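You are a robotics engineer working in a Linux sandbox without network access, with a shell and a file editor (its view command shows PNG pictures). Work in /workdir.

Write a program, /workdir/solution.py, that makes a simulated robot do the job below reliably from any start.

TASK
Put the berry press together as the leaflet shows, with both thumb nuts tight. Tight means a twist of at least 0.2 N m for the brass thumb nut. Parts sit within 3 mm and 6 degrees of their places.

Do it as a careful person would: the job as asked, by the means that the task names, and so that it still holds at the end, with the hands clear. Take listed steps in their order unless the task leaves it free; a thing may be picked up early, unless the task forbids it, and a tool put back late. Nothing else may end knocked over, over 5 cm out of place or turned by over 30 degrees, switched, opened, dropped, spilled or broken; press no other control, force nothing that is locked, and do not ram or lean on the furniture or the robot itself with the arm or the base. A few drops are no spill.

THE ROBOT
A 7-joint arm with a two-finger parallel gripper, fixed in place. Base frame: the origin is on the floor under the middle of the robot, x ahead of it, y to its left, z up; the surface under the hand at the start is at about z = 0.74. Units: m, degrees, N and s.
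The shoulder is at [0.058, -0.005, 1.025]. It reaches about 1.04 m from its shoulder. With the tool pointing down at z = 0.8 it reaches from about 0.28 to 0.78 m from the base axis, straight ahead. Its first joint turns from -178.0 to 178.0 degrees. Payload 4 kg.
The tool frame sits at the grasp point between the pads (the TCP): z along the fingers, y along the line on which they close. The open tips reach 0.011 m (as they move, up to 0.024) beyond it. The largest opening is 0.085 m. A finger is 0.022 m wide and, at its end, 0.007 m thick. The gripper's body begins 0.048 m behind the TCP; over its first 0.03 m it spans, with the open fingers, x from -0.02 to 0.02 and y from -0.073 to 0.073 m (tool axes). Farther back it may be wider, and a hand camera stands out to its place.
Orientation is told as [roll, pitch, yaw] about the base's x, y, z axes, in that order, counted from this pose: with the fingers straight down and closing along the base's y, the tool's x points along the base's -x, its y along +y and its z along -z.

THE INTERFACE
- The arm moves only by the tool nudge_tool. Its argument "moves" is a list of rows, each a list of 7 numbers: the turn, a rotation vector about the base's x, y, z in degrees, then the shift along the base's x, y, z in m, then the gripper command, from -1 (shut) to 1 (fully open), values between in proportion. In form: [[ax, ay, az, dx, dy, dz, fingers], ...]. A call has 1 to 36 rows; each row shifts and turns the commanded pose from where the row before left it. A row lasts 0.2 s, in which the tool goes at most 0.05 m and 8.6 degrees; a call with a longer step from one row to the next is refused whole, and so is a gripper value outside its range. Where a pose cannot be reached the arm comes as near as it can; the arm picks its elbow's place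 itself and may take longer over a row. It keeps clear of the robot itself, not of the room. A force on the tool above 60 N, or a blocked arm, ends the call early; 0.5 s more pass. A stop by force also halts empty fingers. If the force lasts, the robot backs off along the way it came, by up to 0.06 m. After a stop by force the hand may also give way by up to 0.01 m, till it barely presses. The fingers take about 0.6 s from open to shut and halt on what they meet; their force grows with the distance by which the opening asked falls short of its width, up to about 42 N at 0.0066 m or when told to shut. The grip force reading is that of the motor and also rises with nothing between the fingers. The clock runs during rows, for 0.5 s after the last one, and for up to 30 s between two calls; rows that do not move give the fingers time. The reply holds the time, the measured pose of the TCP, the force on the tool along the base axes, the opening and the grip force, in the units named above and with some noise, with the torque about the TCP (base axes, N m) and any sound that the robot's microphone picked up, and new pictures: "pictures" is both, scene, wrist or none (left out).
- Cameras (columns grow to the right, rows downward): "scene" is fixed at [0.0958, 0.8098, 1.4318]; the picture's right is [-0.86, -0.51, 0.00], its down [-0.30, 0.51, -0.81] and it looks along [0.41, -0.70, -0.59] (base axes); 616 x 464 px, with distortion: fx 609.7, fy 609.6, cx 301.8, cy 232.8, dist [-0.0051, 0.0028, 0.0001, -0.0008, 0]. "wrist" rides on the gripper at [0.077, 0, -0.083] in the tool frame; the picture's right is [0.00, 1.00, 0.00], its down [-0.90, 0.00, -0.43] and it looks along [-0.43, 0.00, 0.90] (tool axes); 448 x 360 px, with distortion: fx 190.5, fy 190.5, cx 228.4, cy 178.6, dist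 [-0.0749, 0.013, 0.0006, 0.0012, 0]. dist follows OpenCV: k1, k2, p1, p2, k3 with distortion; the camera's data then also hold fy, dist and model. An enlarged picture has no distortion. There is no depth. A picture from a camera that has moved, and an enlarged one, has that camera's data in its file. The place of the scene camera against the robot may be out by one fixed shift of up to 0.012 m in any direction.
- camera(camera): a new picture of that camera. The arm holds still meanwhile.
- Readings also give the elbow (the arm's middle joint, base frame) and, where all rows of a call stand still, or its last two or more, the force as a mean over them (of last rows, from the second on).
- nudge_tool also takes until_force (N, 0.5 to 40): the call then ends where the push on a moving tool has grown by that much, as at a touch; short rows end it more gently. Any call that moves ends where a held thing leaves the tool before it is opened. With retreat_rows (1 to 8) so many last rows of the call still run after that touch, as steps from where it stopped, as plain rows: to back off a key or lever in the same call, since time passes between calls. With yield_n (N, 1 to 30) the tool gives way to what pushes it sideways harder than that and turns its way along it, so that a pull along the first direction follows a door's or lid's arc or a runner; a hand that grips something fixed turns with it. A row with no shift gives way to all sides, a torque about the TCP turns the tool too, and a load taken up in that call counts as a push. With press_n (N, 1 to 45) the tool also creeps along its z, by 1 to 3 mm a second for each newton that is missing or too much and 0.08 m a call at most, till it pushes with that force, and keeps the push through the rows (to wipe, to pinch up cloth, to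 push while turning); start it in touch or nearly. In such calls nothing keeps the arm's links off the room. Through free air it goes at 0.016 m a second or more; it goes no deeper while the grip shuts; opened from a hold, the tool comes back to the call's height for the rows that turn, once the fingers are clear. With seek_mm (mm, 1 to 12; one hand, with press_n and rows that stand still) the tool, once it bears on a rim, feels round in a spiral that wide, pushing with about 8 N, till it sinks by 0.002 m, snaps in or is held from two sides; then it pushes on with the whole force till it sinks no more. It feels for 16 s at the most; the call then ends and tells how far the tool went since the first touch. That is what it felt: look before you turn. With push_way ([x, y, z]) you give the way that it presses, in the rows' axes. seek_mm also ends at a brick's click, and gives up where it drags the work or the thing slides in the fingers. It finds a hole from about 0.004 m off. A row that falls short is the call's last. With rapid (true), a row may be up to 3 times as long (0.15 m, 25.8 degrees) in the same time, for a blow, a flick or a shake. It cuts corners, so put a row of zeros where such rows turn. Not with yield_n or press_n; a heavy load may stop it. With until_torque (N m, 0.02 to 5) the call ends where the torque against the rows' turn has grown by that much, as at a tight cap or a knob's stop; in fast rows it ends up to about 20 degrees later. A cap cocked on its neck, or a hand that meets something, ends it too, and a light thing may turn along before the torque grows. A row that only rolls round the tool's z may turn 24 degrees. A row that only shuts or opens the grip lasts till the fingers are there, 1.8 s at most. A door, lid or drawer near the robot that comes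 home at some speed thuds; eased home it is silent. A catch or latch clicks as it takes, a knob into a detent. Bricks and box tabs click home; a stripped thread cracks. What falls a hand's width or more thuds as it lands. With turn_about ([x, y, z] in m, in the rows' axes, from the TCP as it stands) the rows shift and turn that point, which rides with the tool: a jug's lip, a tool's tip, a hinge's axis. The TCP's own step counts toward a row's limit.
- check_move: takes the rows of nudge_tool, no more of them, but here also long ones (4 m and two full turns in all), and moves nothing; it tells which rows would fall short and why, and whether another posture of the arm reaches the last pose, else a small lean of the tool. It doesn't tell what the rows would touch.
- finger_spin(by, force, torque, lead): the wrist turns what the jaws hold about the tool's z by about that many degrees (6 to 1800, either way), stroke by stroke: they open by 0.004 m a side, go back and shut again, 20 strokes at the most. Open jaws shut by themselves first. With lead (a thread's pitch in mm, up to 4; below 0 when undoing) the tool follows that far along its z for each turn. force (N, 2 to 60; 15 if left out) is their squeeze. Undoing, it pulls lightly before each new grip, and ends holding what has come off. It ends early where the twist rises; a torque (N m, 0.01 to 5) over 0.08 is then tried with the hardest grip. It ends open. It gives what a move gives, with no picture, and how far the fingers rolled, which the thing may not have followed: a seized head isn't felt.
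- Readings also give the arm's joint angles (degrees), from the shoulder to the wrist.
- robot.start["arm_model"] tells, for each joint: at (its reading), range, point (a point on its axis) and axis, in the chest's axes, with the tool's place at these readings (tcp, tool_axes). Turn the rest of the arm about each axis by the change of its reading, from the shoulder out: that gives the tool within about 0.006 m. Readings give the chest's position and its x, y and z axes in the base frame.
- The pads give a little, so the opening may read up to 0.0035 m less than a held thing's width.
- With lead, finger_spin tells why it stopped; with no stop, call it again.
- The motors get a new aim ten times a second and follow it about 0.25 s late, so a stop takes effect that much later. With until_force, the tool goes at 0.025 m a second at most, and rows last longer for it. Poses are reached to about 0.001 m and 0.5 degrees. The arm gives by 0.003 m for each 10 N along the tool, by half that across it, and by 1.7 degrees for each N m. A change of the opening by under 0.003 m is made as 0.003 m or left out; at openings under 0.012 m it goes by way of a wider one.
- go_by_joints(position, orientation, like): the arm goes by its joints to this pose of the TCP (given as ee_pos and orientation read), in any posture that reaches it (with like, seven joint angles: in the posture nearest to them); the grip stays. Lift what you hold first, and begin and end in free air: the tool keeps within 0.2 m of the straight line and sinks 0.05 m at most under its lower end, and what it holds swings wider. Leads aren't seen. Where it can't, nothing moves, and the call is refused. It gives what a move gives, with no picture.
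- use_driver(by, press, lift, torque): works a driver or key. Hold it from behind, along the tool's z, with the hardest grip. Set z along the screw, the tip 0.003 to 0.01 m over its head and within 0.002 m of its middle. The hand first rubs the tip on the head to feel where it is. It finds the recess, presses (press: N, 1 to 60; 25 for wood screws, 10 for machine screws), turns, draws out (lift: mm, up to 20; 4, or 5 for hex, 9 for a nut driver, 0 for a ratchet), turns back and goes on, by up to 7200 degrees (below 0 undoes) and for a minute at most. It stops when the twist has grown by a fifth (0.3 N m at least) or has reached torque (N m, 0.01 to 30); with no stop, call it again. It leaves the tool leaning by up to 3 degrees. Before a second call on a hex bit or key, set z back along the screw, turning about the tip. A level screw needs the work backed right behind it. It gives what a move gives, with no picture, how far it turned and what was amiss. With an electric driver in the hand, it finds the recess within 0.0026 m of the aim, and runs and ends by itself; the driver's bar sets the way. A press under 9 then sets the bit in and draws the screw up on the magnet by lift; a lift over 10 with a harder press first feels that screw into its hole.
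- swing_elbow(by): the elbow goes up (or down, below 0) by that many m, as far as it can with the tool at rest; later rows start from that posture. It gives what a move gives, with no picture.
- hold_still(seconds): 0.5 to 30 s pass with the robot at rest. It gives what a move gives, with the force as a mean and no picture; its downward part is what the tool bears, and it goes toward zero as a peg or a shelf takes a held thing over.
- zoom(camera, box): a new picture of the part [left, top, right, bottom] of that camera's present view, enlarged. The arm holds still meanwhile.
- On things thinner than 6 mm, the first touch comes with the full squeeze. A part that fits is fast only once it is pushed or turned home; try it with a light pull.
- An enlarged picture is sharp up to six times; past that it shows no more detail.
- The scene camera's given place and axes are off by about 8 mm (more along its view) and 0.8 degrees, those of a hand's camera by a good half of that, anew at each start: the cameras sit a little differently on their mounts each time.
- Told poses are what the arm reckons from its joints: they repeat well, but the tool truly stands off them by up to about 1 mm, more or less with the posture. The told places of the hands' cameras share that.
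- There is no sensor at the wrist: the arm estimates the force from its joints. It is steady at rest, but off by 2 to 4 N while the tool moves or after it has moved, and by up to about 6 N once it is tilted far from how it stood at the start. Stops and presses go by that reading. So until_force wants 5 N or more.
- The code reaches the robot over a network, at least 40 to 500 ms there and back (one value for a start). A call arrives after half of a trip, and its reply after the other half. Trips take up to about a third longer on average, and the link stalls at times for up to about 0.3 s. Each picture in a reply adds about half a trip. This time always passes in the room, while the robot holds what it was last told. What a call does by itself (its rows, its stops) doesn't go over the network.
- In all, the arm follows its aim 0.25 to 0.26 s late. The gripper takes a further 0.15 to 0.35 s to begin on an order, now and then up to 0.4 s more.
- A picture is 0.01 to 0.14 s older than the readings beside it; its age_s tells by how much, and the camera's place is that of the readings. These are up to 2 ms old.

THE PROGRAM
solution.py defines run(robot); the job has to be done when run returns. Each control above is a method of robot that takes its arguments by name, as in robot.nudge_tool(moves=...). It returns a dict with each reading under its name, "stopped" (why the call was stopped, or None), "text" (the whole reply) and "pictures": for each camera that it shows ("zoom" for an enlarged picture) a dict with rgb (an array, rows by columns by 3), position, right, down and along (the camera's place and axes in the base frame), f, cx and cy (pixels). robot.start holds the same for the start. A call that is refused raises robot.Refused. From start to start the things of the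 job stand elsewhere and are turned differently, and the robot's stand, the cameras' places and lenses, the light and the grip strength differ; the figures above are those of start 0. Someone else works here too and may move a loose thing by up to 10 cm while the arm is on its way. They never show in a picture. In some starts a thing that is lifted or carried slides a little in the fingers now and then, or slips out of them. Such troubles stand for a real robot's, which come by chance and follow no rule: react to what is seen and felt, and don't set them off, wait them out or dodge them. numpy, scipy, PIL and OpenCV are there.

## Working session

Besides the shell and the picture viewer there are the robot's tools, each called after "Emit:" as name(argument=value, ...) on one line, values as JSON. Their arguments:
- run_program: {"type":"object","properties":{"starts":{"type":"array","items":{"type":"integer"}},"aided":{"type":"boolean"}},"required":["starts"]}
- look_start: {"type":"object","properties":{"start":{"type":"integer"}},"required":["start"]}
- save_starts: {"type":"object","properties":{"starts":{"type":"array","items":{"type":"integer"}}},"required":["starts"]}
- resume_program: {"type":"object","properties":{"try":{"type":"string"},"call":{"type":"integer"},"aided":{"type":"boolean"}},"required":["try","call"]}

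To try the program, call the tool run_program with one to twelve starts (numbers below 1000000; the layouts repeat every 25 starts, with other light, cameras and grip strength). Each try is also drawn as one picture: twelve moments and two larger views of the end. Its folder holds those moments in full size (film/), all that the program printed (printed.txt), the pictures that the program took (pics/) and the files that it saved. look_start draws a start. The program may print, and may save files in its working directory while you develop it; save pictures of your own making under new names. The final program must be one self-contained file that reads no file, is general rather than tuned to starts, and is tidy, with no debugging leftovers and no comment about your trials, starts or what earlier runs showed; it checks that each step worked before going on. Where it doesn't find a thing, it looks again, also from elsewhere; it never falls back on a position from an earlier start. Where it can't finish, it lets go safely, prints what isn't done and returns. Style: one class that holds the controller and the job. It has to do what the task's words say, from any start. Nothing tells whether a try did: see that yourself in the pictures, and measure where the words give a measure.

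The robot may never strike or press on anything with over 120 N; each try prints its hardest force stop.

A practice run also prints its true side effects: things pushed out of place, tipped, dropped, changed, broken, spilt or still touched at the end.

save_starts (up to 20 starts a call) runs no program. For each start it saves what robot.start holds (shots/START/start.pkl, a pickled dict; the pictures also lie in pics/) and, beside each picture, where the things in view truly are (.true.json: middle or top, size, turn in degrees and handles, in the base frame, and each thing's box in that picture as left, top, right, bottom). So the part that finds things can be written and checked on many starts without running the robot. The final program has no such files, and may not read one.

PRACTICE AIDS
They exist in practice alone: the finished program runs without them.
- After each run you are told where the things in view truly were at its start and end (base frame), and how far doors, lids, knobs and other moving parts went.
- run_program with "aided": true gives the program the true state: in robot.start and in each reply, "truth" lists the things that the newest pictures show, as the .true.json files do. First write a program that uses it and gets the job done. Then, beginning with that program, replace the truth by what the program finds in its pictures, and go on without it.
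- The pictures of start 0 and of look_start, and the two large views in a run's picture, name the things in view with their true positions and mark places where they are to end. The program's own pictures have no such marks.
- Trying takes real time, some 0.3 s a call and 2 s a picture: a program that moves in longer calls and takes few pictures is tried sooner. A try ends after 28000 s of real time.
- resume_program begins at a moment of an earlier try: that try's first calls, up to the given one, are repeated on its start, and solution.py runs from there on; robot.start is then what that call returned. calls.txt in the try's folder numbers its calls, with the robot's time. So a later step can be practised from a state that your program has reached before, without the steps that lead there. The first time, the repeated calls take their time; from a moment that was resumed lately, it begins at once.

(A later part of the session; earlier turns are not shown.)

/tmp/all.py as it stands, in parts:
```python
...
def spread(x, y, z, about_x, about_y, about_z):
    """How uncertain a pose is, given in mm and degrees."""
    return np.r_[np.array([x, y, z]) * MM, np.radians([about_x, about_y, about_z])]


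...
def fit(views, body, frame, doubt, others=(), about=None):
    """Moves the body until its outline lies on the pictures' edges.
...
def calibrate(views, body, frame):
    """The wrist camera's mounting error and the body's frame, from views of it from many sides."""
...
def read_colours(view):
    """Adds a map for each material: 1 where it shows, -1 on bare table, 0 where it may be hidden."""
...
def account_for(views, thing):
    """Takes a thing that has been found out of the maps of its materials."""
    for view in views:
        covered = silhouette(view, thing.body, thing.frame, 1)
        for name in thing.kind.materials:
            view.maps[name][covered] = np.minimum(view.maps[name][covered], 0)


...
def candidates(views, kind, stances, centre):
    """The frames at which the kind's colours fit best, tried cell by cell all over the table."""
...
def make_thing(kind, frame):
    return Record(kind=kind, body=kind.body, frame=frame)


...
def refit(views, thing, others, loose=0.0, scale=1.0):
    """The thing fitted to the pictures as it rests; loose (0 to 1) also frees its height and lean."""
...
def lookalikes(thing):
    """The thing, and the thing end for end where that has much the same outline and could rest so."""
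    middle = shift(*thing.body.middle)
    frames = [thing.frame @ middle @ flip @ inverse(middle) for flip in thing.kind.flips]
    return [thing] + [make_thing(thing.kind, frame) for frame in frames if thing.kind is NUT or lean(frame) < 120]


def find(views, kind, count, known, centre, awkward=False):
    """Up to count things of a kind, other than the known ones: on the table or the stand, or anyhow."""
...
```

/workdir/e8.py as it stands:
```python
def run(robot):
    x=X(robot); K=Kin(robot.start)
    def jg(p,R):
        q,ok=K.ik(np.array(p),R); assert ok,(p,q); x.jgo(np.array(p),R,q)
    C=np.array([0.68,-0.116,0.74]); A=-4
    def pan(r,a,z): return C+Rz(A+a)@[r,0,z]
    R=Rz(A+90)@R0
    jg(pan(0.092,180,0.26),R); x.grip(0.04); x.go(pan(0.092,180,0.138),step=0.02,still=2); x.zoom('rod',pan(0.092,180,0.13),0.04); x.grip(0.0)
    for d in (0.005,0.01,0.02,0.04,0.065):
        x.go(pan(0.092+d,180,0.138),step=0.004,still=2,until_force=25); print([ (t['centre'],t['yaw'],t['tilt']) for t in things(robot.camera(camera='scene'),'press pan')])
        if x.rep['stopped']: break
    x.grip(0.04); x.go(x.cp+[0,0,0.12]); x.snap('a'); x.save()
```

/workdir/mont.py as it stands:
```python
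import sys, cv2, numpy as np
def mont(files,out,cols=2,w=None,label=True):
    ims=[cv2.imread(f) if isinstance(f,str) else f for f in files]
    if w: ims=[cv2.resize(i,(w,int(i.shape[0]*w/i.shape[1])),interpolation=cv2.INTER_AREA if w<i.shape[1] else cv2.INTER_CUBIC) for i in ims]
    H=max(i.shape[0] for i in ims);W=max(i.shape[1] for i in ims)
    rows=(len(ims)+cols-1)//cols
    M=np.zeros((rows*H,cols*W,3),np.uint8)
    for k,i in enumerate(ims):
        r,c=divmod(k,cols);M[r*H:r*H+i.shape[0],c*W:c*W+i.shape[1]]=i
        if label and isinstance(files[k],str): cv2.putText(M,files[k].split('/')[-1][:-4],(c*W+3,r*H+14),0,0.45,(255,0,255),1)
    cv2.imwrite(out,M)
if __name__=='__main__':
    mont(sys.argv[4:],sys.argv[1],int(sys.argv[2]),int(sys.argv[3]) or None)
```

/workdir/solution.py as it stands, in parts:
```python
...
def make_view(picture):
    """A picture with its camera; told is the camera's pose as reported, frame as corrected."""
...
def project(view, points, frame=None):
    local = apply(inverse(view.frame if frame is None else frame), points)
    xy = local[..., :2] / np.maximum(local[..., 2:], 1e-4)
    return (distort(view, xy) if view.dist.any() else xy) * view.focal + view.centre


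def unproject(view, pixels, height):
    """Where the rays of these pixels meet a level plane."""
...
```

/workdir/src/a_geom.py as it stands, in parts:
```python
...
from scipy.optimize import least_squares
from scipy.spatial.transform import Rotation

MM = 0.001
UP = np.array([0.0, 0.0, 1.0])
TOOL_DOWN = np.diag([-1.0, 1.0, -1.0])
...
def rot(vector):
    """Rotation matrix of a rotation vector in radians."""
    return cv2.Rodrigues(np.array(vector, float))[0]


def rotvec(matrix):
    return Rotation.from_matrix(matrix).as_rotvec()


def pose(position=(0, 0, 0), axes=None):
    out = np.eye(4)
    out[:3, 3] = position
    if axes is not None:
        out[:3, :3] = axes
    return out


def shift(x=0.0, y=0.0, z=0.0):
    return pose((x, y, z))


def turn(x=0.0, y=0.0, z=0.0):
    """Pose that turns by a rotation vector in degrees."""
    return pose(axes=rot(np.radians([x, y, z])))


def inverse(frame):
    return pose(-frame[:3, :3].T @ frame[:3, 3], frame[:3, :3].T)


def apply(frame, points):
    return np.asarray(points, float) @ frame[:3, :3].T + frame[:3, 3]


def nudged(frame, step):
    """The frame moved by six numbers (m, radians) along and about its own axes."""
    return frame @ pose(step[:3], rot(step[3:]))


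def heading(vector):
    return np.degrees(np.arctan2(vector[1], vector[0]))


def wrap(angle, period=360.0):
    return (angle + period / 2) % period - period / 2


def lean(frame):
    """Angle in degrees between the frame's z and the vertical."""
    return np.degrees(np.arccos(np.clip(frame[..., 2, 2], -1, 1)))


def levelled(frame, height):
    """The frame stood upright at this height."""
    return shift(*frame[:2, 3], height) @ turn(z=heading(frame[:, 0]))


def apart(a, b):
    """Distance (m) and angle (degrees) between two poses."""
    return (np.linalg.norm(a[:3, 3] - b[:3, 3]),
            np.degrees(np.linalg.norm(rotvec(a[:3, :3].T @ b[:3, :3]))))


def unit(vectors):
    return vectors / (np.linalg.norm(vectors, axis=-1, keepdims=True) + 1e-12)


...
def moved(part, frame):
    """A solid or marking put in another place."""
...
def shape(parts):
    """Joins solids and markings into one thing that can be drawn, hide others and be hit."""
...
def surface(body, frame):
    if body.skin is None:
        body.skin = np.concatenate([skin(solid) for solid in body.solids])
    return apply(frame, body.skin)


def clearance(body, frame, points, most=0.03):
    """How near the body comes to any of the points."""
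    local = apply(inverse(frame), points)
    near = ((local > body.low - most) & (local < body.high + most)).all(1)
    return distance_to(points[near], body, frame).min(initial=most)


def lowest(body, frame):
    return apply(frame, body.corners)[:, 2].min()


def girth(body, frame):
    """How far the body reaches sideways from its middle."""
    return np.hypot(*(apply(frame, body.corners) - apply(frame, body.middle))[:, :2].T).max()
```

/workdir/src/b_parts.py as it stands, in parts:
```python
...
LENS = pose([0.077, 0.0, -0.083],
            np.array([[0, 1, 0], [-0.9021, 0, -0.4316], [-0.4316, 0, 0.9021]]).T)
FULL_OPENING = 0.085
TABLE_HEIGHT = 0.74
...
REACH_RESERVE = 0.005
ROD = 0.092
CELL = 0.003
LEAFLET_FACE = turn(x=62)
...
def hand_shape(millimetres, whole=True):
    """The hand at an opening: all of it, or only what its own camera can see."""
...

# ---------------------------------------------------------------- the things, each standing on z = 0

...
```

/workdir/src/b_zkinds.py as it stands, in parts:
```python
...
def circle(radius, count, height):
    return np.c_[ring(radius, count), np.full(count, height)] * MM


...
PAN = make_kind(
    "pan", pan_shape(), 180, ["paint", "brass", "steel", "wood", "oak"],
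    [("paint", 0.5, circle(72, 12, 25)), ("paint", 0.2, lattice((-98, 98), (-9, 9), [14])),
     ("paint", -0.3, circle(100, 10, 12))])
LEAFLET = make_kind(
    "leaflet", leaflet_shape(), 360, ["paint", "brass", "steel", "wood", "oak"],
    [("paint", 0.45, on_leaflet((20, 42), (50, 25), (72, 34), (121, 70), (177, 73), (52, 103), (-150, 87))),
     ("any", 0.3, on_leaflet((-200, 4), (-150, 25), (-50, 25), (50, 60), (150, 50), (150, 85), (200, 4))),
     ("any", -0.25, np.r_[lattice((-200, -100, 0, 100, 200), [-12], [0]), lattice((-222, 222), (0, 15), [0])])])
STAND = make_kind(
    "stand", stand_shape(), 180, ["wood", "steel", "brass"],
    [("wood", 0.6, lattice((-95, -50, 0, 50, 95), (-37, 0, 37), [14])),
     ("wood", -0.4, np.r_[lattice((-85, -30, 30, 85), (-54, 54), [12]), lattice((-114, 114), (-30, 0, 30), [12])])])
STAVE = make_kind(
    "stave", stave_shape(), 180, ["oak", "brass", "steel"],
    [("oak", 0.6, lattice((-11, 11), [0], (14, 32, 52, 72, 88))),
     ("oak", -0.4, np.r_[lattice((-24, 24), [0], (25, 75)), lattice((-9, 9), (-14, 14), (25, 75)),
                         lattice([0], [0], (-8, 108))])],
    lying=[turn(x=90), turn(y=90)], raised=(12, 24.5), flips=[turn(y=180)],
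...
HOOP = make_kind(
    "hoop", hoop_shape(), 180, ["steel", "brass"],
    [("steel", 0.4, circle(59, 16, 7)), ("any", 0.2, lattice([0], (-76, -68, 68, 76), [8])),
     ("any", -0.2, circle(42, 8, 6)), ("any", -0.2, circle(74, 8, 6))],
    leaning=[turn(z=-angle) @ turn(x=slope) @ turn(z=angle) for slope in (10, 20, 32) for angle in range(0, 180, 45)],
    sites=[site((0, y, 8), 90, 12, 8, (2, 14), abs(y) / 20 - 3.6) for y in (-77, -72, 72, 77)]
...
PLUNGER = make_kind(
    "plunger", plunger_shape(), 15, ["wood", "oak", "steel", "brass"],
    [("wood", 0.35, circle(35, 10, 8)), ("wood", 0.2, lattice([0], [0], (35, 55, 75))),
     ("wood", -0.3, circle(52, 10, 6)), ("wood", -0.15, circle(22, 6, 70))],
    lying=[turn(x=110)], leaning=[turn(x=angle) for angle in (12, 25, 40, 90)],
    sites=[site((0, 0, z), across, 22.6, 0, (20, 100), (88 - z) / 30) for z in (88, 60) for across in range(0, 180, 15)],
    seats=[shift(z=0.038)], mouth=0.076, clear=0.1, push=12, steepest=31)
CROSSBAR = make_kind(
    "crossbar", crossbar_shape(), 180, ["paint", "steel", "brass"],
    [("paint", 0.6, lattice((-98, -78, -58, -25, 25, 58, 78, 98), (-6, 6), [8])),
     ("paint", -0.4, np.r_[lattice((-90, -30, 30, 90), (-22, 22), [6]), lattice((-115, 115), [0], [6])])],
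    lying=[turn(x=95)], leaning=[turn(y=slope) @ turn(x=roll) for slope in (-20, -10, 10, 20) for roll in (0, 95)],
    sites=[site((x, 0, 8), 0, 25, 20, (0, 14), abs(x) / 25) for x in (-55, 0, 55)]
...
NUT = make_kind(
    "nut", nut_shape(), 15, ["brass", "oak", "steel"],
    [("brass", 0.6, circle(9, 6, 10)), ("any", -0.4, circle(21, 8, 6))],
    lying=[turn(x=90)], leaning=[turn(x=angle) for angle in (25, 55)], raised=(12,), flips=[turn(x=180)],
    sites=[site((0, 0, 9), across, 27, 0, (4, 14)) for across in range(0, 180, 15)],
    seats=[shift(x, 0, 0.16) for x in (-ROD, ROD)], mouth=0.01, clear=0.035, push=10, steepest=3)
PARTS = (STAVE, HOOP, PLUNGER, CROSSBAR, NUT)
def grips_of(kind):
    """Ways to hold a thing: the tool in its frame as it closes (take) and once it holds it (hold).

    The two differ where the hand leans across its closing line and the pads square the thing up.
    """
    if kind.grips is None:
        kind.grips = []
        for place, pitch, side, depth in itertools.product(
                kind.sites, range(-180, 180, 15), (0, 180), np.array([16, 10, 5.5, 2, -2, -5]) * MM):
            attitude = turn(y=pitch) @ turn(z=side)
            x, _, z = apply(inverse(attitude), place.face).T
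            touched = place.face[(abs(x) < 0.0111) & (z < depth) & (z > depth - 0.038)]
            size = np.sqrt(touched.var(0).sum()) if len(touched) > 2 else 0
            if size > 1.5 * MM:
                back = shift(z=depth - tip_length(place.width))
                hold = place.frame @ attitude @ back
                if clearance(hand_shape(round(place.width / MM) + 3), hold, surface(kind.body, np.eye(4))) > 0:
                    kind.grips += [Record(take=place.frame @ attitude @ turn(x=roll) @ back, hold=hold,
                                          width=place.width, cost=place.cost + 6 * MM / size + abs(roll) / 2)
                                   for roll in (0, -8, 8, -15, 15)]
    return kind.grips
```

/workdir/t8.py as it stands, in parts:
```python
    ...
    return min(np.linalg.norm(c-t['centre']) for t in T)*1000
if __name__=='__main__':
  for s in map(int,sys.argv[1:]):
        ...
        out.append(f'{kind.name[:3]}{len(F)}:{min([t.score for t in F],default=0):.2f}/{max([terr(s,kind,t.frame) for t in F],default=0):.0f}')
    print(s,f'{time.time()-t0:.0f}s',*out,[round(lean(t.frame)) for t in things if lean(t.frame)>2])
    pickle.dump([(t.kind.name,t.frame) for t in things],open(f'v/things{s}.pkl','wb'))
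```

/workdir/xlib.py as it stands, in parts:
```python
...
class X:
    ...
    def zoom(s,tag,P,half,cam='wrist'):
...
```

```bash
cd /workdir && sed -i 's/for z in (88, 60) for across in range(0, 180, 15)/for z in (88, 60) for across in range(0, 180, 30)/; s/(4, 14)) for across in range(0, 180, 15)/(4, 14)) for across in range(0, 180, 30)/' src/b_zkinds.py && python - <<'EOF'
p='src/a_geom.py'; s=open(p).read()
s=s.replace('''def heading(vector):
    return np.degrees(np.arctan2(vector[1], vector[0]))''','''def heading(vector):
    return np.degrees(np.arctan2(vector[..., 1], vector[..., 0]))''')
open(p,'w').write(s)
p='src/b_parts.py'; s=open(p).read()
s=s.replace('''# ---------------------------------------------------------------- the things, each''','''def hand(opening):
    return hand_shape(round(opening / MM))


# ---------------------------------------------------------------- the things, each''')
open(p,'w').write(s)
p='src/b_zkinds.py'; s=open(p).read()
s=s.replace("hand_shape(round(place.width / MM) + 3)","hand(place.width + 3 * MM)")
open(p,'w').write(s)
EOF
cat > src/e_arm.py <<'EOF'
class BerryPress:
    """Drives the arm and puts the press together. A step that goes wrong raises RuntimeError."""

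    def __init__(self, robot):
        self.robot = robot
        model = robot.start["arm_model"]
        points = np.array(model["point"])
        self.shoulder = np.array(robot.start["chest position"]) + [*points[0, :2], points[1, 2]]
        self.links = np.linalg.norm(np.diff([points[1], points[3], points[5], model["tcp"]], axis=0), axis=1)
        self.note(robot.start)
        self.aim = self.tool
        self.opening = FULL_OPENING
        self.wrist_camera = make_view(robot.start["pictures"]["wrist"])
        scene = make_view(robot.start["pictures"]["scene"])
        self.azimuth = heading(unproject(scene, scene.centre, TABLE_HEIGHT) - self.shoulder)
        self.lens_error = None
        self.table = TABLE_HEIGHT
        self.table_top = None
        self.press = None
        self.things = []
        self.load = None
        self.seats = [Record(kind=kind, frame=frame, filled=False) for kind in PARTS for frame in kind.seats]

    # ------------------------------------------------------------ the arm

    def note(self, reply):
        self.reply = reply
        self.tool = pose(reply["ee_pos"], Rotation.from_euler(
            "xyz", reply["orientation"], degrees=True).as_matrix() @ TOOL_DOWN)
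        self.width = reply["grip_width"]
        return reply

    def wrist(self, tool):
        """The wrist's centre as seen from the shoulder."""
        return tool[:3, 3] - self.links[2] * tool[:3, 2] - self.shoulder

    def overreach(self, tool):
        return np.linalg.norm(self.wrist(tool)) - (self.links[0] + self.links[1] - REACH_RESERVE)

    def posture(self, tool):
        """The joint angles for a tool pose with the elbow up."""
        wrist, (upper, fore, _) = self.wrist(tool), self.links
        span = np.linalg.norm(wrist)
        bend = np.arccos(np.clip((span ** 2 - upper ** 2 - fore ** 2) / (2 * upper * fore), -1, 1))
        slope = np.arccos(wrist[2] / span) - np.arctan2(fore * np.sin(bend), upper + fore * np.cos(bend))
        swing = np.arctan2(wrist[1], wrist[0])
        axes = (rot([0, 0, swing]) @ rot([0, slope + bend, 0])).T @ tool[:3, :3]
        return np.degrees([swing, slope, 0, bend, -np.arctan2(axes[1, 2], axes[0, 2]),
                           np.arccos(np.clip(axes[2, 2], -1, 1)), np.arctan2(axes[2, 1], axes[2, 0])])

    def reachable(self, tool):
        if self.overreach(tool) > 1e-6:
            return False
        joints = self.posture(tool)
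        return joints[3] < 138 and abs(joints[4]) < 100 and 12 < joints[5] < 112 and abs(joints[6]) < 162

    def drawn_in(self, tool):
        """The pose, brought towards the robot as far as it lies out of reach."""
        wrist = self.wrist(tool)
        limit = self.links[0] + self.links[1] - REACH_RESERVE
        excess = np.hypot(*wrist[:2]) - np.sqrt(max(limit ** 2 - wrist[2] ** 2, 0))
        return shift(*(-max(excess, 0) * unit(wrist[:2]))) @ tool

    def polar(self, tool):
        """A pose as azimuth, radius, height, the hand's twist and its lean to the left and inwards."""
        offset = tool[:3, 3] - self.shoulder
        axes = turn(z=-heading(offset))[:3, :3] @ tool[:3, :3]
        tilt = unit(np.cross(-UP, axes[:, 2])) * (180 - lean(tool))
        last_joint = self.posture(tool)[6]
        twist = last_joint + wrap(heading(turn(*-tilt)[:3, :3] @ axes[:, 0]) - last_joint)
        return np.array([heading(offset), np.hypot(*offset[:2]), tool[2, 3], twist, *tilt[:2]])

    def from_polar(self, azimuth, radius, height, twist=0.0, leftward=0.0, inward=0.0):
        """The pose for these; with no twist the camera is on the far side of the hand."""
        return (shift(*self.shoulder[:2], height) @ turn(z=azimuth) @ shift(radius)
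                @ turn(leftward, inward) @ turn(z=180 + twist) @ pose(axes=TOOL_DOWN))

    def move(self, *goals, speed=0.2, still=0, **options):
        """Straight lines through the goals. Returns whether an until_ option ended the move."""
        fingers = 2 * self.opening / FULL_OPENING - 1
        rows = []
        for goal in goals:
            distance, angle = apart(self.aim, goal)
            count = int(max(1, np.ceil(distance / (0.2 * speed)), np.ceil(angle / 8.4)))
            step = np.r_[np.degrees(rotvec(goal[:3, :3] @ self.aim[:3, :3].T)), goal[:3, 3] - self.aim[:3, 3]]
            rows += [[*(step / count).tolist(), fingers]] * count
            self.aim = goal
        rows += [[0.0] * 6 + [fingers]] * still
        for first in range(0, len(rows), 36):
            stopped = self.note(self.robot.nudge_tool(moves=rows[first:first + 36], **options))["stopped"]
            if stopped:
                self.aim = self.tool
                if self.load and self.width < self.load.width / 2:
                    break
                if not options:
                    raise RuntimeError(f"the arm was stopped: {stopped}")
                return True
        if self.load and self.width < self.load.width / 2:
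            name, self.load = self.load.kind.name, None
            raise RuntimeError(f"the {name} slipped out of the fingers")
        return False

    def correct(self, *goals, **options):
        """Moves by what the measured pose lacks, which takes out the arm's steady error."""
        self.aim = self.tool
        return self.move(*goals, **options)

    def jump(self, goal):
        """Goes by the joints, ending with the elbow up."""
        angles = Rotation.from_matrix(goal[:3, :3] @ TOOL_DOWN).as_euler("xyz", degrees=True)
        self.note(self.robot.go_by_joints(position=goal[:3, 3].tolist(), orientation=angles.tolist(),
                                          like=self.posture(goal).tolist()))
        self.aim = self.tool if self.reply["stopped"] else goal

    def grip(self, opening):
        self.opening = float(np.clip(opening, 0, FULL_OPENING))
        self.move(still=1)

    def fly(self, goal):
        """Goes round the base to the goal: a load as low as it safely can, an empty hand over everything."""
        points = self.obstacles()
        start, end = self.polar(self.aim), self.polar(goal)
        distance = apart(self.aim, goal)[0]
        stride, margin = (0.027, 0.015) if self.load else (0.042, 0.022)
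        floor = min(start[2], end[2]) if self.load or distance < 0.05 else self.table + 0.22
        bodies = [(hand(self.width), np.eye(4)), (hand(self.opening), np.eye(4))]
        if self.load:
            bodies[1] = (self.load.body, self.load.frame)

        def at(way, height):
            return self.drawn_in(self.from_polar(*way[:2], height, *way[3:]))

        def free(tool):
            return all(lowest(body, tool @ frame) > self.table + 0.012
                       and clearance(body, tool @ frame, points) > margin for body, frame in bodies)

        turning = max(abs(end[0] - start[0] + end[3] - start[3]), np.hypot(*(end - start)[4:]))
        ways = np.linspace(start, end, int(max(distance / stride, turning / 7.5)) + 2)
        heights = np.array([next((height for height in np.arange(floor, floor + 0.4, 0.012) if free(at(way, height))),
                                 self.table + 0.42) for way in ways])
        heights[[0, -1]] = np.maximum(heights[[0, -1]], [start[2], end[2]])
        heights = np.minimum(np.maximum.accumulate(heights), np.maximum.accumulate(heights[::-1])[::-1])
        path = []
        for k in range(len(ways) - 1):
            height = heights[k:k + 2].max()
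            if not path or abs(path[-1][2, 3] - height) > MM:
                corner = at(ways[k], height)
                path += [corner] * (1 + (abs((path or [self.aim])[-1][2, 3] - height) > 0.02))
            path.append(at(ways[k + 1], height))
        self.move(*path, path[-1], goal, speed=0.16 if self.load else 0.24, still=1)

    # ------------------------------------------------------------ the camera

    def corrected(self, frame):
        return frame if self.lens_error is None else nudged(frame, self.lens_error)

    def look(self, points=None):
        """A picture of the wrist camera, enlarged to the points if there are any."""
        if points is None:
            picture = self.robot.camera(camera="wrist")["pictures"]["wrist"]
        else:
            size = np.array(self.wrist_camera.rgb.shape[1::-1])
            pixels = np.clip(project(self.wrist_camera, points, self.corrected(self.tool @ LENS)), 0, size)
            half = size / 2 * np.clip(((np.ptp(pixels, axis=0) + 20) / size).max(), 1 / 5, 1)
            middle = np.clip((pixels.min(0) + pixels.max(0)) / 2, half, size - half)
            box = np.round(np.r_[middle - half, middle + half]).astype(int).tolist()
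            picture = self.robot.zoom(camera="wrist", box=box)["pictures"]["zoom"]
        view = make_view(picture)
        view.tool, view.opening, view.frame = self.tool, round(self.width / MM), self.corrected(view.told)
        return view

    def overview(self, azimuths):
        """Pictures from an outer and an inner arc high over the table."""
        views = []
        for radius, height, inward, order in ((0.69, 0.40, -8, 1), (0.41, 0.36, -30, -1)):
            for azimuth in azimuths[::order]:
                goal = self.from_polar(azimuth, radius, self.table + height, inward=inward) @ shift(*-LENS[:3, 3])
                if views:
                    self.move(goal, speed=0.24, still=1)
                else:
                    if self.press:
                        self.fly(goal)
                    if not self.press or abs(self.reply["joint angles"][2]) > 25:
                        self.jump(goal)
                views.append(read_colours(self.look()))
        return views

    def calibrate_camera(self, views):
        """Learns how the wrist camera sits on its mount from pictures of the pan from many sides."""
        centre = self.press.frame[:3, 3]
        azimuth = heading(centre - self.shoulder)
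        self.move(self.from_polar(azimuth, 0.45, self.table + 0.31, -100))
        close = []
        for twist, leftward, inward, offset in (
                (-140, 0, 0, (20, 50, 210)), (-60, 25, -5, (90, -40, 230)), (0, 0, -25, (-10, 0, 230)),
                (60, -25, -5, (90, 50, 230)), (140, 0, 0, (50, -50, 210))):
            axes = self.from_polar(azimuth, 0, 0, twist, leftward, inward)[:3, :3]
            self.move(self.drawn_in(pose(centre + 0.038 * UP - axes @ offset * MM, axes)), still=1)
            close.append(self.look(centre + circle(72, 8, 38)))
        found = calibrate(close + views, self.press.body, self.press.frame)
        if found.count < 8 or np.abs(found.wobble).max() > 1.5 * MM:
            raise RuntimeError("the pictures of the pan do not agree")
        self.lens_error, self.press.frame, self.table = found.lens_error, found.frame, found.frame[2, 3]
        for view in views:
            view.frame = self.corrected(view.told)
EOF
cat > src/f_survey.py <<'EOF'

    # ------------------------------------------------------------ where things are

    def survey(self):
        """Finds everything anew, looking again from other places while something is missing."""
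        self.opening = FULL_OPENING
        views = []
        for azimuths in (np.arange(-42, 43, 21), np.arange(-72, 73, 24), np.arange(-60, 61, 24)):
            views += self.overview(self.azimuth + azimuths)
            centre = self.from_polar(self.azimuth, 0.55, self.table)[:3, 3]
            if not self.find_press(views, centre):
                continue
            if self.lens_error is None:
                self.calibrate_camera(views)
            if self.find_things([read_colours(view) for view in views], np.r_[centre[:2], self.table]):
                break
        if self.lens_error is None:
            raise RuntimeError("the pan was not found")
        if self.table_top is None:
            corners = np.concatenate([apply(thing.frame, thing.body.corners) for thing in self.things])
            self.table_top = cv2.convexHull(corners[:, :2].astype(np.float32))

    def find_press(self, views, centre):
        """Finds the pan with whatever has been fitted to it."""
        before = self.press or make_thing(PAN, shift(*centre))
        frames = candidates(views, PAN, PAN.stances, centre)[:3] + [before.frame]
        frames = [frame if frame[:3, 0] @ before.frame[:3, 0] > 0 else frame @ turn(z=180) for frame in frames]
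        best = max((polish(views, Record(kind=PAN, body=before.body, frame=frame), []) for frame in frames),
                   key=lambda found: found.score)
        if best.score < 0.3:
            return False
        self.things = [best] + [thing for thing in self.things if thing is not self.press]
        self.press = best
        return True

    def find_things(self, views, centre):
        """Finds all that is not yet fitted. Returns whether nothing is missing."""
        account_for(views, self.press)
        things = [self.press]
        wanted = [LEAFLET, STAND] + [seat.kind for seat in self.seats if not seat.filled]
        for awkward in (False, False, True):
            for kind in (LEAFLET, STAND, PLUNGER, CROSSBAR, HOOP, STAVE, NUT):
                missing = sum(other is kind for other in wanted) - sum(thing.kind is kind for thing in things)
                if missing and (kind.sites or not awkward):
                    things += find(views, kind, missing, things, centre, awkward)
        self.things = things
        return len(things) == len(wanted) + 1

    def check_table(self, apart_from):
        """Makes sure that the things in view are still where they were seen."""
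        view = self.look()
        for thing in self.things:
            if thing is not apart_from:
                seen = refit([view], thing, self.things, scale=0.6)
                if seen.shown > 45 and seen.score < 0.22:
                    raise RuntimeError(f"the {thing.kind.name} is no longer where it was")

    def sight_press(self, view, others):
        """Updates the press's place from a picture."""
        for scale in (1, 3):
            found = fit([view], self.press.body, levelled(self.press.frame, self.table),
                        spread(1.5, 1.5, 0.6, 0.05, 0.05, 0.7) * [scale, scale, 1, 1, 1, scale], others)
            if found.score > 0.33:
                self.press.frame = levelled(found.frame, found.frame[2, 3])
                return
        raise RuntimeError("the pan is no longer where it was")

    def sight_load(self, view):
        """Updates how the load sits between the pads from a picture."""
        for scale in (1, 3):
            found = fit([view], self.load.body, view.tool @ self.load.frame,
                        spread(2, 0.4, 1.5, 0.6, 3, 0.6) * [scale, 1, scale, 1, scale, 1],
                        self.things, view.tool @ shift(z=0.012))
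            if found.score > 0.4:
                self.load.frame = inverse(view.tool) @ found.frame
                return
        raise RuntimeError(f"the {self.load.kind.name} cannot be made out in the fingers")

    def obstacles(self, apart_from=None):
        return np.concatenate([np.zeros((0, 3))] + [surface(thing.body, thing.frame)
                                                    for thing in self.things if thing is not apart_from])
EOF
cat > src/g_plan.py <<'EOF'

    # ------------------------------------------------------------ choosing grips and places

    def twist_cost(self, tools):
        return (wrap(heading(tools[..., :3, 0]) - heading(tools[..., :3, 3] - self.shoulder)) / 130) ** 2

    def standoff(self, body, hold):
        """The step back along the tool that takes the fingers well off a held thing."""
        local = surface(body, inverse(hold))
        return shift(z=min(local[abs(local[:, 0]) < 0.03, 2].min() - 0.045, -0.05))

    def hand_fits(self, opening, tools, points, margin):
        return all(lowest(hand(opening), tool) > self.table + 2 * MM
                   and clearance(hand(opening), tool, points, 0.01) > margin for tool in tools)

    def can_take(self, thing, grip, gap, points):
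        tool = thing.frame @ grip.take
        if not self.reachable(tool) or lowest(hand(grip.width), tool) < self.table + 2 * MM:
            return False
        back = self.standoff(thing.body, grip.hold)
        way = [tool @ shift(z=part * back[2, 3]) for part in (0, 0.3, 0.6, 1)]
        return self.reachable(way[-1]) and self.hand_fits(grip.width + 2 * gap, way, points, 0.65 * gap)

    def can_leave(self, kind, hold, width, goal, points, seating):
        """Whether a thing held so can be lowered to the goal and let go there."""
        tool = goal @ hold
        mouth, clear = (kind.mouth, kind.clear) if seating else (0.0, 0.03)
        if not (self.reachable(tool) and self.reachable(shift(z=mouth + 0.006) @ tool)):
            return False
        back = self.standoff(kind.body, hold)
        way_out = [tool @ shift(z=part * back[2, 3]) for part in (0, 0.3, 0.6, 1)]
        way_in = [shift(z=height) @ tool for height in np.linspace(0, clear, 7)[1:]]
        bent = [self.drawn_in(step) @ inverse(hold) for step in way_in if self.overreach(step) > 0]
        return (self.hand_fits(width + 2 * RELEASE_GAP, way_out, points, 2 * MM)
                and self.hand_fits(width, map(self.drawn_in, way_in), points, 2 * MM)
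                and all(clearance(kind.body, frame, points) > 1.5 * MM for frame in bent))

    def best_goal(self, kind, hold, width, goals, points, seating):
        """The first of the goals, which come in order of liking, that suits a thing held so."""
        goals = np.array(goals)
        tools = goals @ hold
        for k in np.argsort(self.twist_cost(tools) + (0 if seating else np.linspace(0, 2, len(goals)))):
            if (180 - lean(tools[k]) < 62 and lowest(hand(width), tools[k]) > self.table + 2 * MM
                    and self.can_leave(kind, hold, width, goals[k], points, seating)):
                return goals[k]
        return None

    def plan(self, things, goals, seating):
        """The easiest way to take one of the things to one of the goals, or None."""
        kind = things[0].kind
        grips = grips_of(kind)
        takes, holds = (np.array([getattr(grip, name) for grip in grips]) for name in ("take", "hold"))
        at_goal = 180 - lean(np.array(goals)[:, None] @ holds[::5]).max(0).repeat(5)
        costs = np.array([grip.cost for grip in grips]) + at_goal / 25
        costs[at_goal > (kind.steepest if seating else 61)] = np.inf
        options = []
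        for rank, thing in enumerate(things):
            tools = thing.frame @ takes
            total = costs + (180 - lean(tools)) / 25 + self.twist_cost(tools) + 0.1 * rank
            usable = np.isfinite(total) & (lean(tools) > 118) & (abs(tools[:, 2, 1]) < 0.5)
            options += [(total[k] + extra, rank, k, gap) for k in np.flatnonzero(usable)
                        for gap, extra in ((0.009, 0), (0.005, 1.5))]
        points = [self.obstacles(thing) for thing in things]
        hopeless = set()
        for _, rank, k, gap in sorted(options):
            if k // 5 not in hopeless and self.can_take(things[rank], grips[k], gap, points[rank]):
                goal = self.best_goal(kind, grips[k].hold, grips[k].width, goals, points[rank], seating)
                if goal is not None:
                    return Record(thing=things[rank], grip=grips[k], gap=gap, goal=goal)
                hopeless.add(k // 5)
        return None

    def free_places(self, thing, upright):
        """Frames to set a thing down in on free table near it; lying, it has its foot away from the robot."""
        kind, points = thing.kind, self.obstacles(thing)
        points = cKDTree(points[points[:, 2] < self.table + 0.12, :2])
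        stances = [stance for stance in kind.stances if lowest(kind.body, stance) < MM and (lean(stance) < 1) == upright]
        spots = np.array([self.from_polar(self.azimuth + azimuth, radius, self.table)[:3, 3]
                          for azimuth in range(-60, 61, 3) for radius in np.arange(0.36, 0.63, 0.03)])
        room = points.query(spots[:, :2])[0] - max([girth(kind.body, stance) for stance in stances], default=0)
        inside = np.array([cv2.pointPolygonTest(self.table_top, spot[:2].tolist(), True) > 0.03 for spot in spots])
        usable = inside & (room > 0.025) & (np.linalg.norm(spots - self.press.frame[:3, 3], axis=1) > 0.2)
        cost = np.linalg.norm(spots - thing.frame[:3, 3], axis=1) + 8 * np.maximum(0.06 - room, 0)
        frames = [shift(*spot) @ turn(z=yaw) @ stance for spot in spots[usable][np.argsort(cost[usable])[:40:4]]
                  for stance in stances for yaw in range(0, 360, 30)]
        return [frame for frame in frames if upright or frame[:2, 2] @ unit((frame[:3, 3] - self.shoulder)[:2]) < -0.5]
EOF
cat > src/h_job.py <<'EOF'

    # ------------------------------------------------------------ handling

    def take(self, plan):
        """Grips the thing of a plan. Returns False if a close look calls for a new plan."""
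        thing, grip = plan.thing, plan.grip
        back = self.standoff(thing.body, grip.hold)
        self.opening = grip.width + 2 * plan.gap
        self.fly(thing.frame @ grip.take @ back)
        self.check_table(thing)
        view = self.look(apply(thing.frame, thing.body.corners))
        others = [other for other in self.things if other is not thing]
        askew = float(abs(wrap(lean(thing.frame), 90)) > 3 or lowest(thing.body, thing.frame) > self.table + 3 * MM)
        seen = max((refit([view], alike, others, 0.3 * askew) for alike in lookalikes(thing)),
                   key=lambda found: found.score)
        if seen.score < 0.4:
            raise RuntimeError(f"the {thing.kind.name} is no longer where it was")
        distance, angle = apart(thing.frame @ grip.take, seen.frame @ grip.take)
        thing.frame = seen.frame
        if distance > 0.005 or angle > 10:
            return False
        goal = thing.frame @ grip.take
        self.correct(goal @ shift(z=0.65 * back[2, 3]), goal, speed=0.1, until_force=14)
        if apart(self.tool, goal)[0] > 0.004:
            raise RuntimeError(f"the fingers met something on the way to the {thing.kind.name}")
        x, _, z = apply(inverse(self.tool), goal[:3, 3])
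        self.grip(0)
        if abs(self.width - grip.width) > 0.004:
            self.grip(grip.width + 2 * plan.gap)
            raise RuntimeError(f"the fingers did not close squarely on the {thing.kind.name}")
        self.things = others
        self.load = Record(kind=thing.kind, body=thing.body, width=self.width, frame=shift(x, 0, z) @ inverse(grip.hold))
        return True

    def holding_at(self, frame, height=0.0):
        """The tool pose that holds the load so high over this frame."""
        return self.drawn_in(shift(z=height) @ frame @ inverse(self.load.frame))

    def let_go(self):
        """Opens and backs off. Returns the thing where it was left."""
        load, self.load = self.load, None
        thing = make_thing(load.kind, self.tool @ load.frame)
        self.grip(load.width + 2 * RELEASE_GAP)
        self.move(self.drawn_in(self.aim @ self.standoff(load.body, inverse(load.frame))), speed=0.08, still=1)
        self.things.append(thing)
        return thing

    def set_down(self, goal):
        """Stands the load on the table."""
        self.fly(self.holding_at(goal, 0.02))
        self.sight_load(self.look(apply(self.tool @ self.load.frame, self.load.body.corners)))
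        self.correct(self.holding_at(goal, 0.008), speed=0.06)
        self.correct(self.holding_at(goal, -1.5 * MM), speed=0.012, until_force=10)
        thing = self.let_go()
        thing.frame = goal
        seen = refit([self.look(apply(goal, thing.body.corners))], thing, self.things)
        if seen.score < 0.4:
            raise RuntimeError(f"the {thing.kind.name} did not stay where it was set down")
        thing.frame = seen.frame

    def rearrange(self, things):
        """Sets one of the things down where it is easy to take, upright if that can be done in one go."""
        for upright in (True, False):
            for thing in things:
                places = self.free_places(thing, upright)
                plan = places and self.plan([thing], places, False)
                if plan:
                    if self.take(plan):
                        self.set_down(plan.goal)
                    return
        raise RuntimeError(f"no way was found to take the {things[0].kind.name}")

    def put_aside(self):
        """Gets the load out of the hand, on a free place if it can."""
        load = self.load
        thing = make_thing(load.kind, self.tool @ load.frame)
        for upright in (True, False):
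            places = self.free_places(thing, upright)
            goal = self.best_goal(load.kind, inverse(load.frame), load.width, places, self.obstacles(),
                                  False) if places else None
            if goal is not None:
                self.fly(self.holding_at(goal, 0.02))
                break
        drop = lowest(load.body, self.tool @ load.frame) - self.table + 0.003
        self.correct(shift(z=-drop) @ self.tool, speed=0.02, until_force=10)
        self.let_go()

    # ------------------------------------------------------------ fitting the parts

    def sight_seat(self, seat):
        """Measures the load and the press in one picture."""
        held = make_thing(self.load.kind, self.tool @ self.load.frame)
        goal = self.press.frame @ seat
        view = self.look(np.concatenate([apply(held.frame, held.body.corners), apply(goal, held.body.corners),
                                         goal[:3, 3] + circle(50, 8, 0)]))
        self.sight_load(view)
        held.frame = self.tool @ self.load.frame
        self.sight_press(view, [held] + [thing for thing in self.things if thing is not self.press])

    def insert(self, seat):
        """Lowers the load into a seat, given in the pan's frame, until it bears there."""
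        kind = self.load.kind

        def over(height):
            return self.holding_at(self.press.frame @ seat, height)

        def short():
            return apply(inverse(self.press.frame @ seat) @ self.tool @ self.load.frame, kind.body.middle)[2] \
                - kind.body.middle[2]

        self.fly(over(kind.clear))
        self.sight_seat(seat)
        if not self.can_leave(kind, inverse(self.load.frame), self.load.width, self.press.frame @ seat,
                              self.obstacles(), True) or 180 - lean(over(0)) > kind.steepest + 3:
            raise RuntimeError(f"the {kind.name} has shifted in the fingers")
        self.correct(*[over(height) for height in np.linspace(kind.clear - 0.004, kind.mouth + 0.011, 4)],
                     speed=0.1, still=1, **({"until_force": 15} if kind is STAVE else {}))
        for _ in range(3):
            self.sight_seat(seat)
            for height in (0.007, 0.004):
                self.correct(over(kind.mouth + height), speed=0.02)
            self.correct(over(kind.mouth - 0.004), speed=0.012, until_force=kind.push)
            if short() < kind.mouth - 0.002 and kind is not NUT:
                self.move(over(0.004), speed=0.025, until_force=kind.push)
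                self.move(over(-0.003), speed=0.012, until_force=kind.push)
            if short() < (kind.mouth + 0.002 if kind is NUT else 0.0015):
                return
            self.correct(over(kind.mouth + 0.011), speed=0.05, still=1)
        raise RuntimeError(f"the {kind.name} does not go home")

    def tighten(self):
        """Screws the nut in the fingers down until it is tight."""
        load, self.load = self.load, None
        for _ in range(6):
            self.note(self.robot.finger_spin(by=720, force=15, torque=NUT_TORQUE, lead=NUT_LEAD))
            self.aim, self.opening = self.tool, self.width
            if self.reply["stopped"]:
                break
        tight = "torque asked" in (self.reply["stopped"] or "")
        self.load = Record(**{**vars(load), "width": self.opening - 2 * RELEASE_GAP})
        thing = self.let_go()
        if not tight:
            raise RuntimeError("the nut did not come tight")
        return thing

    def confirm(self, seat, thing):
        """Looks whether the thing sits in its seat, and if so counts it as part of the press."""
        goal = self.press.frame @ seat.frame
        view = self.look(np.r_[apply(goal, thing.body.corners), goal[:3, 3] + circle(50, 8, 0)])
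        thing.frame = goal
        self.sight_press(view, [other for other in self.things if other is not self.press])
        thing.frame = goal = self.press.frame @ seat.frame
        seen = refit([view], thing, self.things, 1.0, 0.4)
        distance = np.linalg.norm(apply(seen.frame, thing.body.middle) - apply(goal, thing.body.middle))
        if seen.score < 0.35 or distance > 0.0025 or lean(seen.frame) > 4:
            raise RuntimeError(f"the {thing.kind.name} does not sit in its place")
        seat.filled = True
        self.things = [other for other in self.things if other is not thing]
        self.press.body = shape(self.press.body.parts + [moved(part, seat.frame) for part in thing.body.parts])

    def draw_pan_near(self):
        """Slides the pan by its near rod if the far one is out of an upright hand's reach. Returns whether."""
        def excess(frame):
            return max(self.overreach(pose(apply(frame, [x, 0, 0.206]), TOOL_DOWN)) for x in (-ROD, ROD))

        frame = self.press.frame
        if excess(frame) < 0:
            return False
        side = 180 * (frame[:3, 0] @ (frame[:3, 3] - self.shoulder) > 0)
        options = []
        for angle in (0, -20, 20, -40, 40):
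            way = (frame @ turn(z=side + angle))[:3, 0]
            far = next((far for far in np.arange(0.006, 0.1, 0.002) if excess(shift(*way * far) @ frame) < -0.004), None)
            if far:
                blocking = [thing for thing in self.things if thing is not self.press and any(
                    clearance(self.press.body, shift(*way * part * far) @ frame, surface(thing.body, thing.frame)) < 0.008
                    for part in (0.5, 1))]
                if all(thing.kind.sites for thing in blocking):
                    options.append((far + 0.03 * len(blocking) + abs(angle) / 2000, way * (far + 0.007), blocking))
        if not options:
            raise RuntimeError("there is no room to draw the pan nearer")
        _, pull, blocking = min(options, key=lambda option: option[0])
        if blocking:
            self.rearrange(blocking)
            return True
        rod = min((turn(z=side) @ shift(ROD, 0, 0.14) @ turn(z=across) @ pose(axes=TOOL_DOWN) for across in (-90, 90)),
                  key=lambda hold: self.twist_cost(frame @ hold))
        self.opening = 0.032
        self.fly(self.drawn_in(shift(z=0.075) @ frame @ rod))
        self.check_table(self.press)
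        self.sight_press(self.look(), [])
        goal = self.press.frame @ rod
        if self.correct(shift(z=0.06) @ goal, goal, speed=0.1, until_force=14):
            raise RuntimeError("the fingers met something on the way to the rod")
        self.grip(0)
        if abs(self.width - 0.014) < 0.003:
            self.move(shift(*pull) @ self.aim, speed=0.03, still=1)
            self.move(self.tool, speed=0.03)
            self.press.frame = shift(*(self.tool - goal)[:2, 3]) @ self.press.frame
        self.grip(0.032)
        self.move(self.drawn_in(shift(z=0.075) @ self.aim), speed=0.1, still=1)
        view = self.look()
        self.press.frame = polish([view], self.press, self.things).frame
        self.sight_press(view, [])
        return True

    def next_seat(self):
        """The leaflet's order; of the pockets those by the rods come first, then the far ones."""
        def rank(seat):
            by_rod = abs(seat.frame[1, 3]) < MM
            distance = np.linalg.norm((self.press.frame @ seat.frame)[:3, 3] - self.shoulder)
            return [kind is seat.kind for kind in PARTS].index(True), not by_rod, -distance

        return min((seat for seat in self.seats if not seat.filled), key=rank)

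    def step(self):
        """Does the next thing that brings the press nearer to being whole."""
        if self.draw_pan_near():
            return
        seat = self.next_seat()
        kind, place = seat.kind, self.press.frame @ seat.frame
        things = sorted((thing for thing in self.things if thing.kind is kind),
                        key=lambda thing: apart(thing.frame, place)[0])
        if not things:
            raise RuntimeError(f"no {kind.name} was found")
        plan = self.plan(things, [place @ turn(z=angle) for angle in range(0, 360, kind.period)], True)
        if plan is None:
            self.rearrange(things)
            return
        turned = inverse(self.press.frame) @ plan.goal
        if self.take(plan):
            self.insert(turned)
            self.confirm(seat, self.tighten() if kind is NUT else self.let_go())

    def clear_off(self):
        """Empties the hand and raises it over everything."""
        if self.load:
            self.put_aside()
        if self.width < 0.002 or self.opening == 0:
            self.grip(self.width + 2 * RELEASE_GAP)
        back = self.drawn_in(self.tool @ shift(z=-0.04))
        self.correct(back, self.drawn_in(shift(z=max(self.table + 0.25 - back[2, 3], 0)) @ back), speed=0.1)

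    def assemble(self):
        """Works through the seats; after a setback it clears off and looks at everything again."""
        known, setbacks = False, 0
        for _ in range(MOST_STEPS):
            if all(seat.filled for seat in self.seats) or setbacks > MOST_SETBACKS:
                break
            try:
                if not known:
                    if setbacks:
                        self.clear_off()
                    self.survey()
                    known = True
                self.step()
            except (RuntimeError, self.robot.Refused) as trouble:
                print(f"Setback: {trouble}.")
                known, setbacks = False, setbacks + 1
        try:
            self.clear_off()
        except (RuntimeError, self.robot.Refused) as trouble:
            print(f"The hand could not clear off: {trouble}.")
        left = [seat.kind.name for seat in self.seats if not seat.filled]
        print(f"Not fitted: {', '.join(left)}." if left else "The press is together and both nuts are tight.")


def run(robot):
    BerryPress(robot).assemble()
EOF
sed -i 's/^from scipy.spatial.transform import Rotation/from scipy.spatial import cKDTree\nfrom scipy.spatial.transform import Rotation/' src/a_geom.py
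sed -i 's/^CELL = 0.003/CELL = 0.003\nRELEASE_GAP = 0.004\nNUT_TORQUE = 0.35\nNUT_LEAD = 1.25\nMOST_STEPS = 60\nMOST_SETBACKS = 12/' src/b_parts.py
cat > build.sh <<'EOF'
#!/bin/bash
# build.sh [dev]
cd /workdir
python - "$@" <<'PY'
import glob,sys
out=''
for f in sorted(glob.glob('src/*.py')):
    s=open(f).read()
    out+= s if (not out or s.startswith('\n')) else '\n\n'+s
if len(sys.argv)>1: out+='\n\n'+open(sys.argv[1]+'.py').read()
open('solution.py','w').write(out)
PY
EOF
chmod +x build.sh
cat > sim.py <<'EOF'
# offline dry run of the planner on surveyed layouts
from dbg import *
KINDS={k.name:k for k in (PAN,LEAFLET,STAND)+PARTS}
class Fake:
    Refused=KeyError
    def __init__(s,n): s.start=pickle.load(open(f'shots/{n}/start.pkl','rb'))
class Dry(BerryPress):
    def move(self,*goals,**o):
        for g in goals:
            self.aim=self.tool=g; j=self.posture(g)
            if self.overreach(g)>0.001 or j[3]>143 or abs(j[6])>172 or j[5]>118 or j[5]<5: self.log.append(f'!reach{j.round().astype(int).tolist()}')
        return False
    def take(self,p):
        t=p.thing.frame@p.grip.take; self.opening=self.width=p.grip.width+2*p.gap
        self.fly(t@self.standoff(p.thing.body,p.grip.hold)); self.move(t)
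        self.log.append(f'{p.thing.kind.name[:2]}:w{p.grip.width*1000:.0f}t{180-lean(t):.0f}'+(f'r{np.degrees(np.arcsin(t[2,1])):.0f}' if abs(t[2,1])>.05 else '')+f'z{p.grip.hold[2,3]*1000:.0f}'+('g5' if p.gap<.006 else ''))
        self.things=[o for o in self.things if o is not p.thing]; self.width=p.grip.width; self.opening=0
        self.load=Record(kind=p.thing.kind,body=p.thing.body,width=self.width,frame=inverse(p.grip.hold)); return True
    def grip(self,o): self.opening=o; self.width=max(o,0.014)
    def set_down(self,g):
        self.fly(self.holding_at(g,0.02)); self.move(self.holding_at(g)); self.log.append(f'>park{lean(g):.0f}/t{180-lean(self.tool):.0f}'); self.let_go()
    def insert(self,seat):
        self.fly(self.holding_at(self.press.frame@seat,self.load.kind.clear)); self.move(self.holding_at(self.press.frame@seat))
    def tighten(self): return self.let_go()
    def confirm(self,seat,thing):
        seat.filled=True; self.things=[o for o in self.things if o is not thing]
        self.press.body=shape(self.press.body.parts+[moved(p,seat.frame) for p in thing.body.parts])
    def check_table(self,a): self.log.append('drag')
    def look(self,p=None): return None
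    def sight_press(self,*a): pass
def dry(s,edit=None):
    j=Dry(Fake(s)); j.log=[]; j.things=[make_thing(KINDS[n],f) for n,f in pickle.load(open(f'v/things{s}.pkl','rb'))]; j.press=j.things[0]
    if edit: edit(j)
    j.table_top=cv2.convexHull(np.concatenate([apply(t.frame,t.body.corners) for t in j.things])[:,:2].astype(np.float32))
    t0=time.time()
    try:
        for i in range(25):
            if all(x.filled for x in j.seats): break
            j.step()
    except RuntimeError as e: j.log.append('FAIL '+str(e))
    print(s,f'{time.time()-t0:.0f}s',*[x for i,x in enumerate(j.log) if not(x[0]=='!' and j.log[i-1][0]=='!')])
polish=lambda v,t,o: t
if __name__=='__main__':
    for s in map(int,sys.argv[1:]): dry(s)
EOF
sed -i "s|''.join(open(f).read()+'\\\\n' for f in sorted(glob.glob('/workdir/src/\*.py')))|''.join(open(f).read()+'\\\\n' for f in sorted(glob.glob('/workdir/src/*.py')))|" dbg.py
python - <<'EOF'
s=open('/workdir/sim.py').read()
s=s.replace("polish=lambda v,t,o: t\n","BerryPress.step.__globals__['polish']=lambda v,t,o: t\n")
open('/workdir/sim.py','w').write(s)
EOF
timeout 550 python sim.py 0 1 2 3 5 6 2>&1 | cut -c1-700
```

```text
0 19s st:w34t0z85 st:w34t0z85 st:w14t0z86 st:w14t0z86 st:w14t0z91 st:w14t0z80 st:w14t15z90 st:w14t15z90 ho:w12t0z27 pl:w23t15z96 cr:w25t15z29 nu:w27t0z27 nu:w27t0z27
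1 8s st:w34t0z85 st:w34t0z85 st:w14t0z80 st:w14t0z86 st:w14t0z86 st:w14t0z86 st:w14t0z86 st:w14t15z90 ho:w12t0z27 pl:w23t0z96 cr:w25t30z31 nu:w27t0z27 FAIL no way was found to take the nut
2 14s !reach[5, 14, 0, 93, 0, 73, 175] st:w34t0z85 st:w34t0z85 st:w14t0z80 st:w14t0z86 st:w14t0z86 st:w14t0z86 st:w14t15z80 st:w14t15z36 >park90/t15 st:w14t31r7z81 >park0/t60 !reach[34, 61, 0, 51, 27, 123, 29] st:w14t0z80 ho:w12t0z30 pl:w23t0z96 cr:w25t15z29 nu:w27t0z27 nu:w27t15z30 >park0/t15 nu:w27t0z27
3 8s drag st:w34t0z85 st:w34t0z90 st:w14t0z86 st:w14t0z86 st:w14t0z80 st:w14t0z80 st:w14t15z94 st:w14t0z86 ho:w12t0z27 pl:w23t0z96 cr:w25t15z29 nu:w27t0z27 nu:w27t0z27
5 8s st:w34t0z85 st:w34t0z90 st:w14t0z86 st:w14t0z86 st:w14t0z80 st:w14t0z80 st:w14t15z90 st:w34t0z72 >park90/t0 st:w34t30z85 >park0/t60 st:w14t0z86 ho:w12t0z27 pl:w23t0z96 cr:w25t15z29 nu:w27t0z27 nu:w27t0z27
6 7s !reach[6, 12, 0, 88, 0, 79, 174] st:w34t0z85 st:w34t0z85 st:w14t0z86 st:w14t0z86 st:w14t0z86 st:w14t0z80 st:w14t0z86 st:w14t0z86 ho:w12t0z30 pl:w23t0z96 cr:w25t15r15z34 nu:w27t0z27 nu:w27t0z27
```

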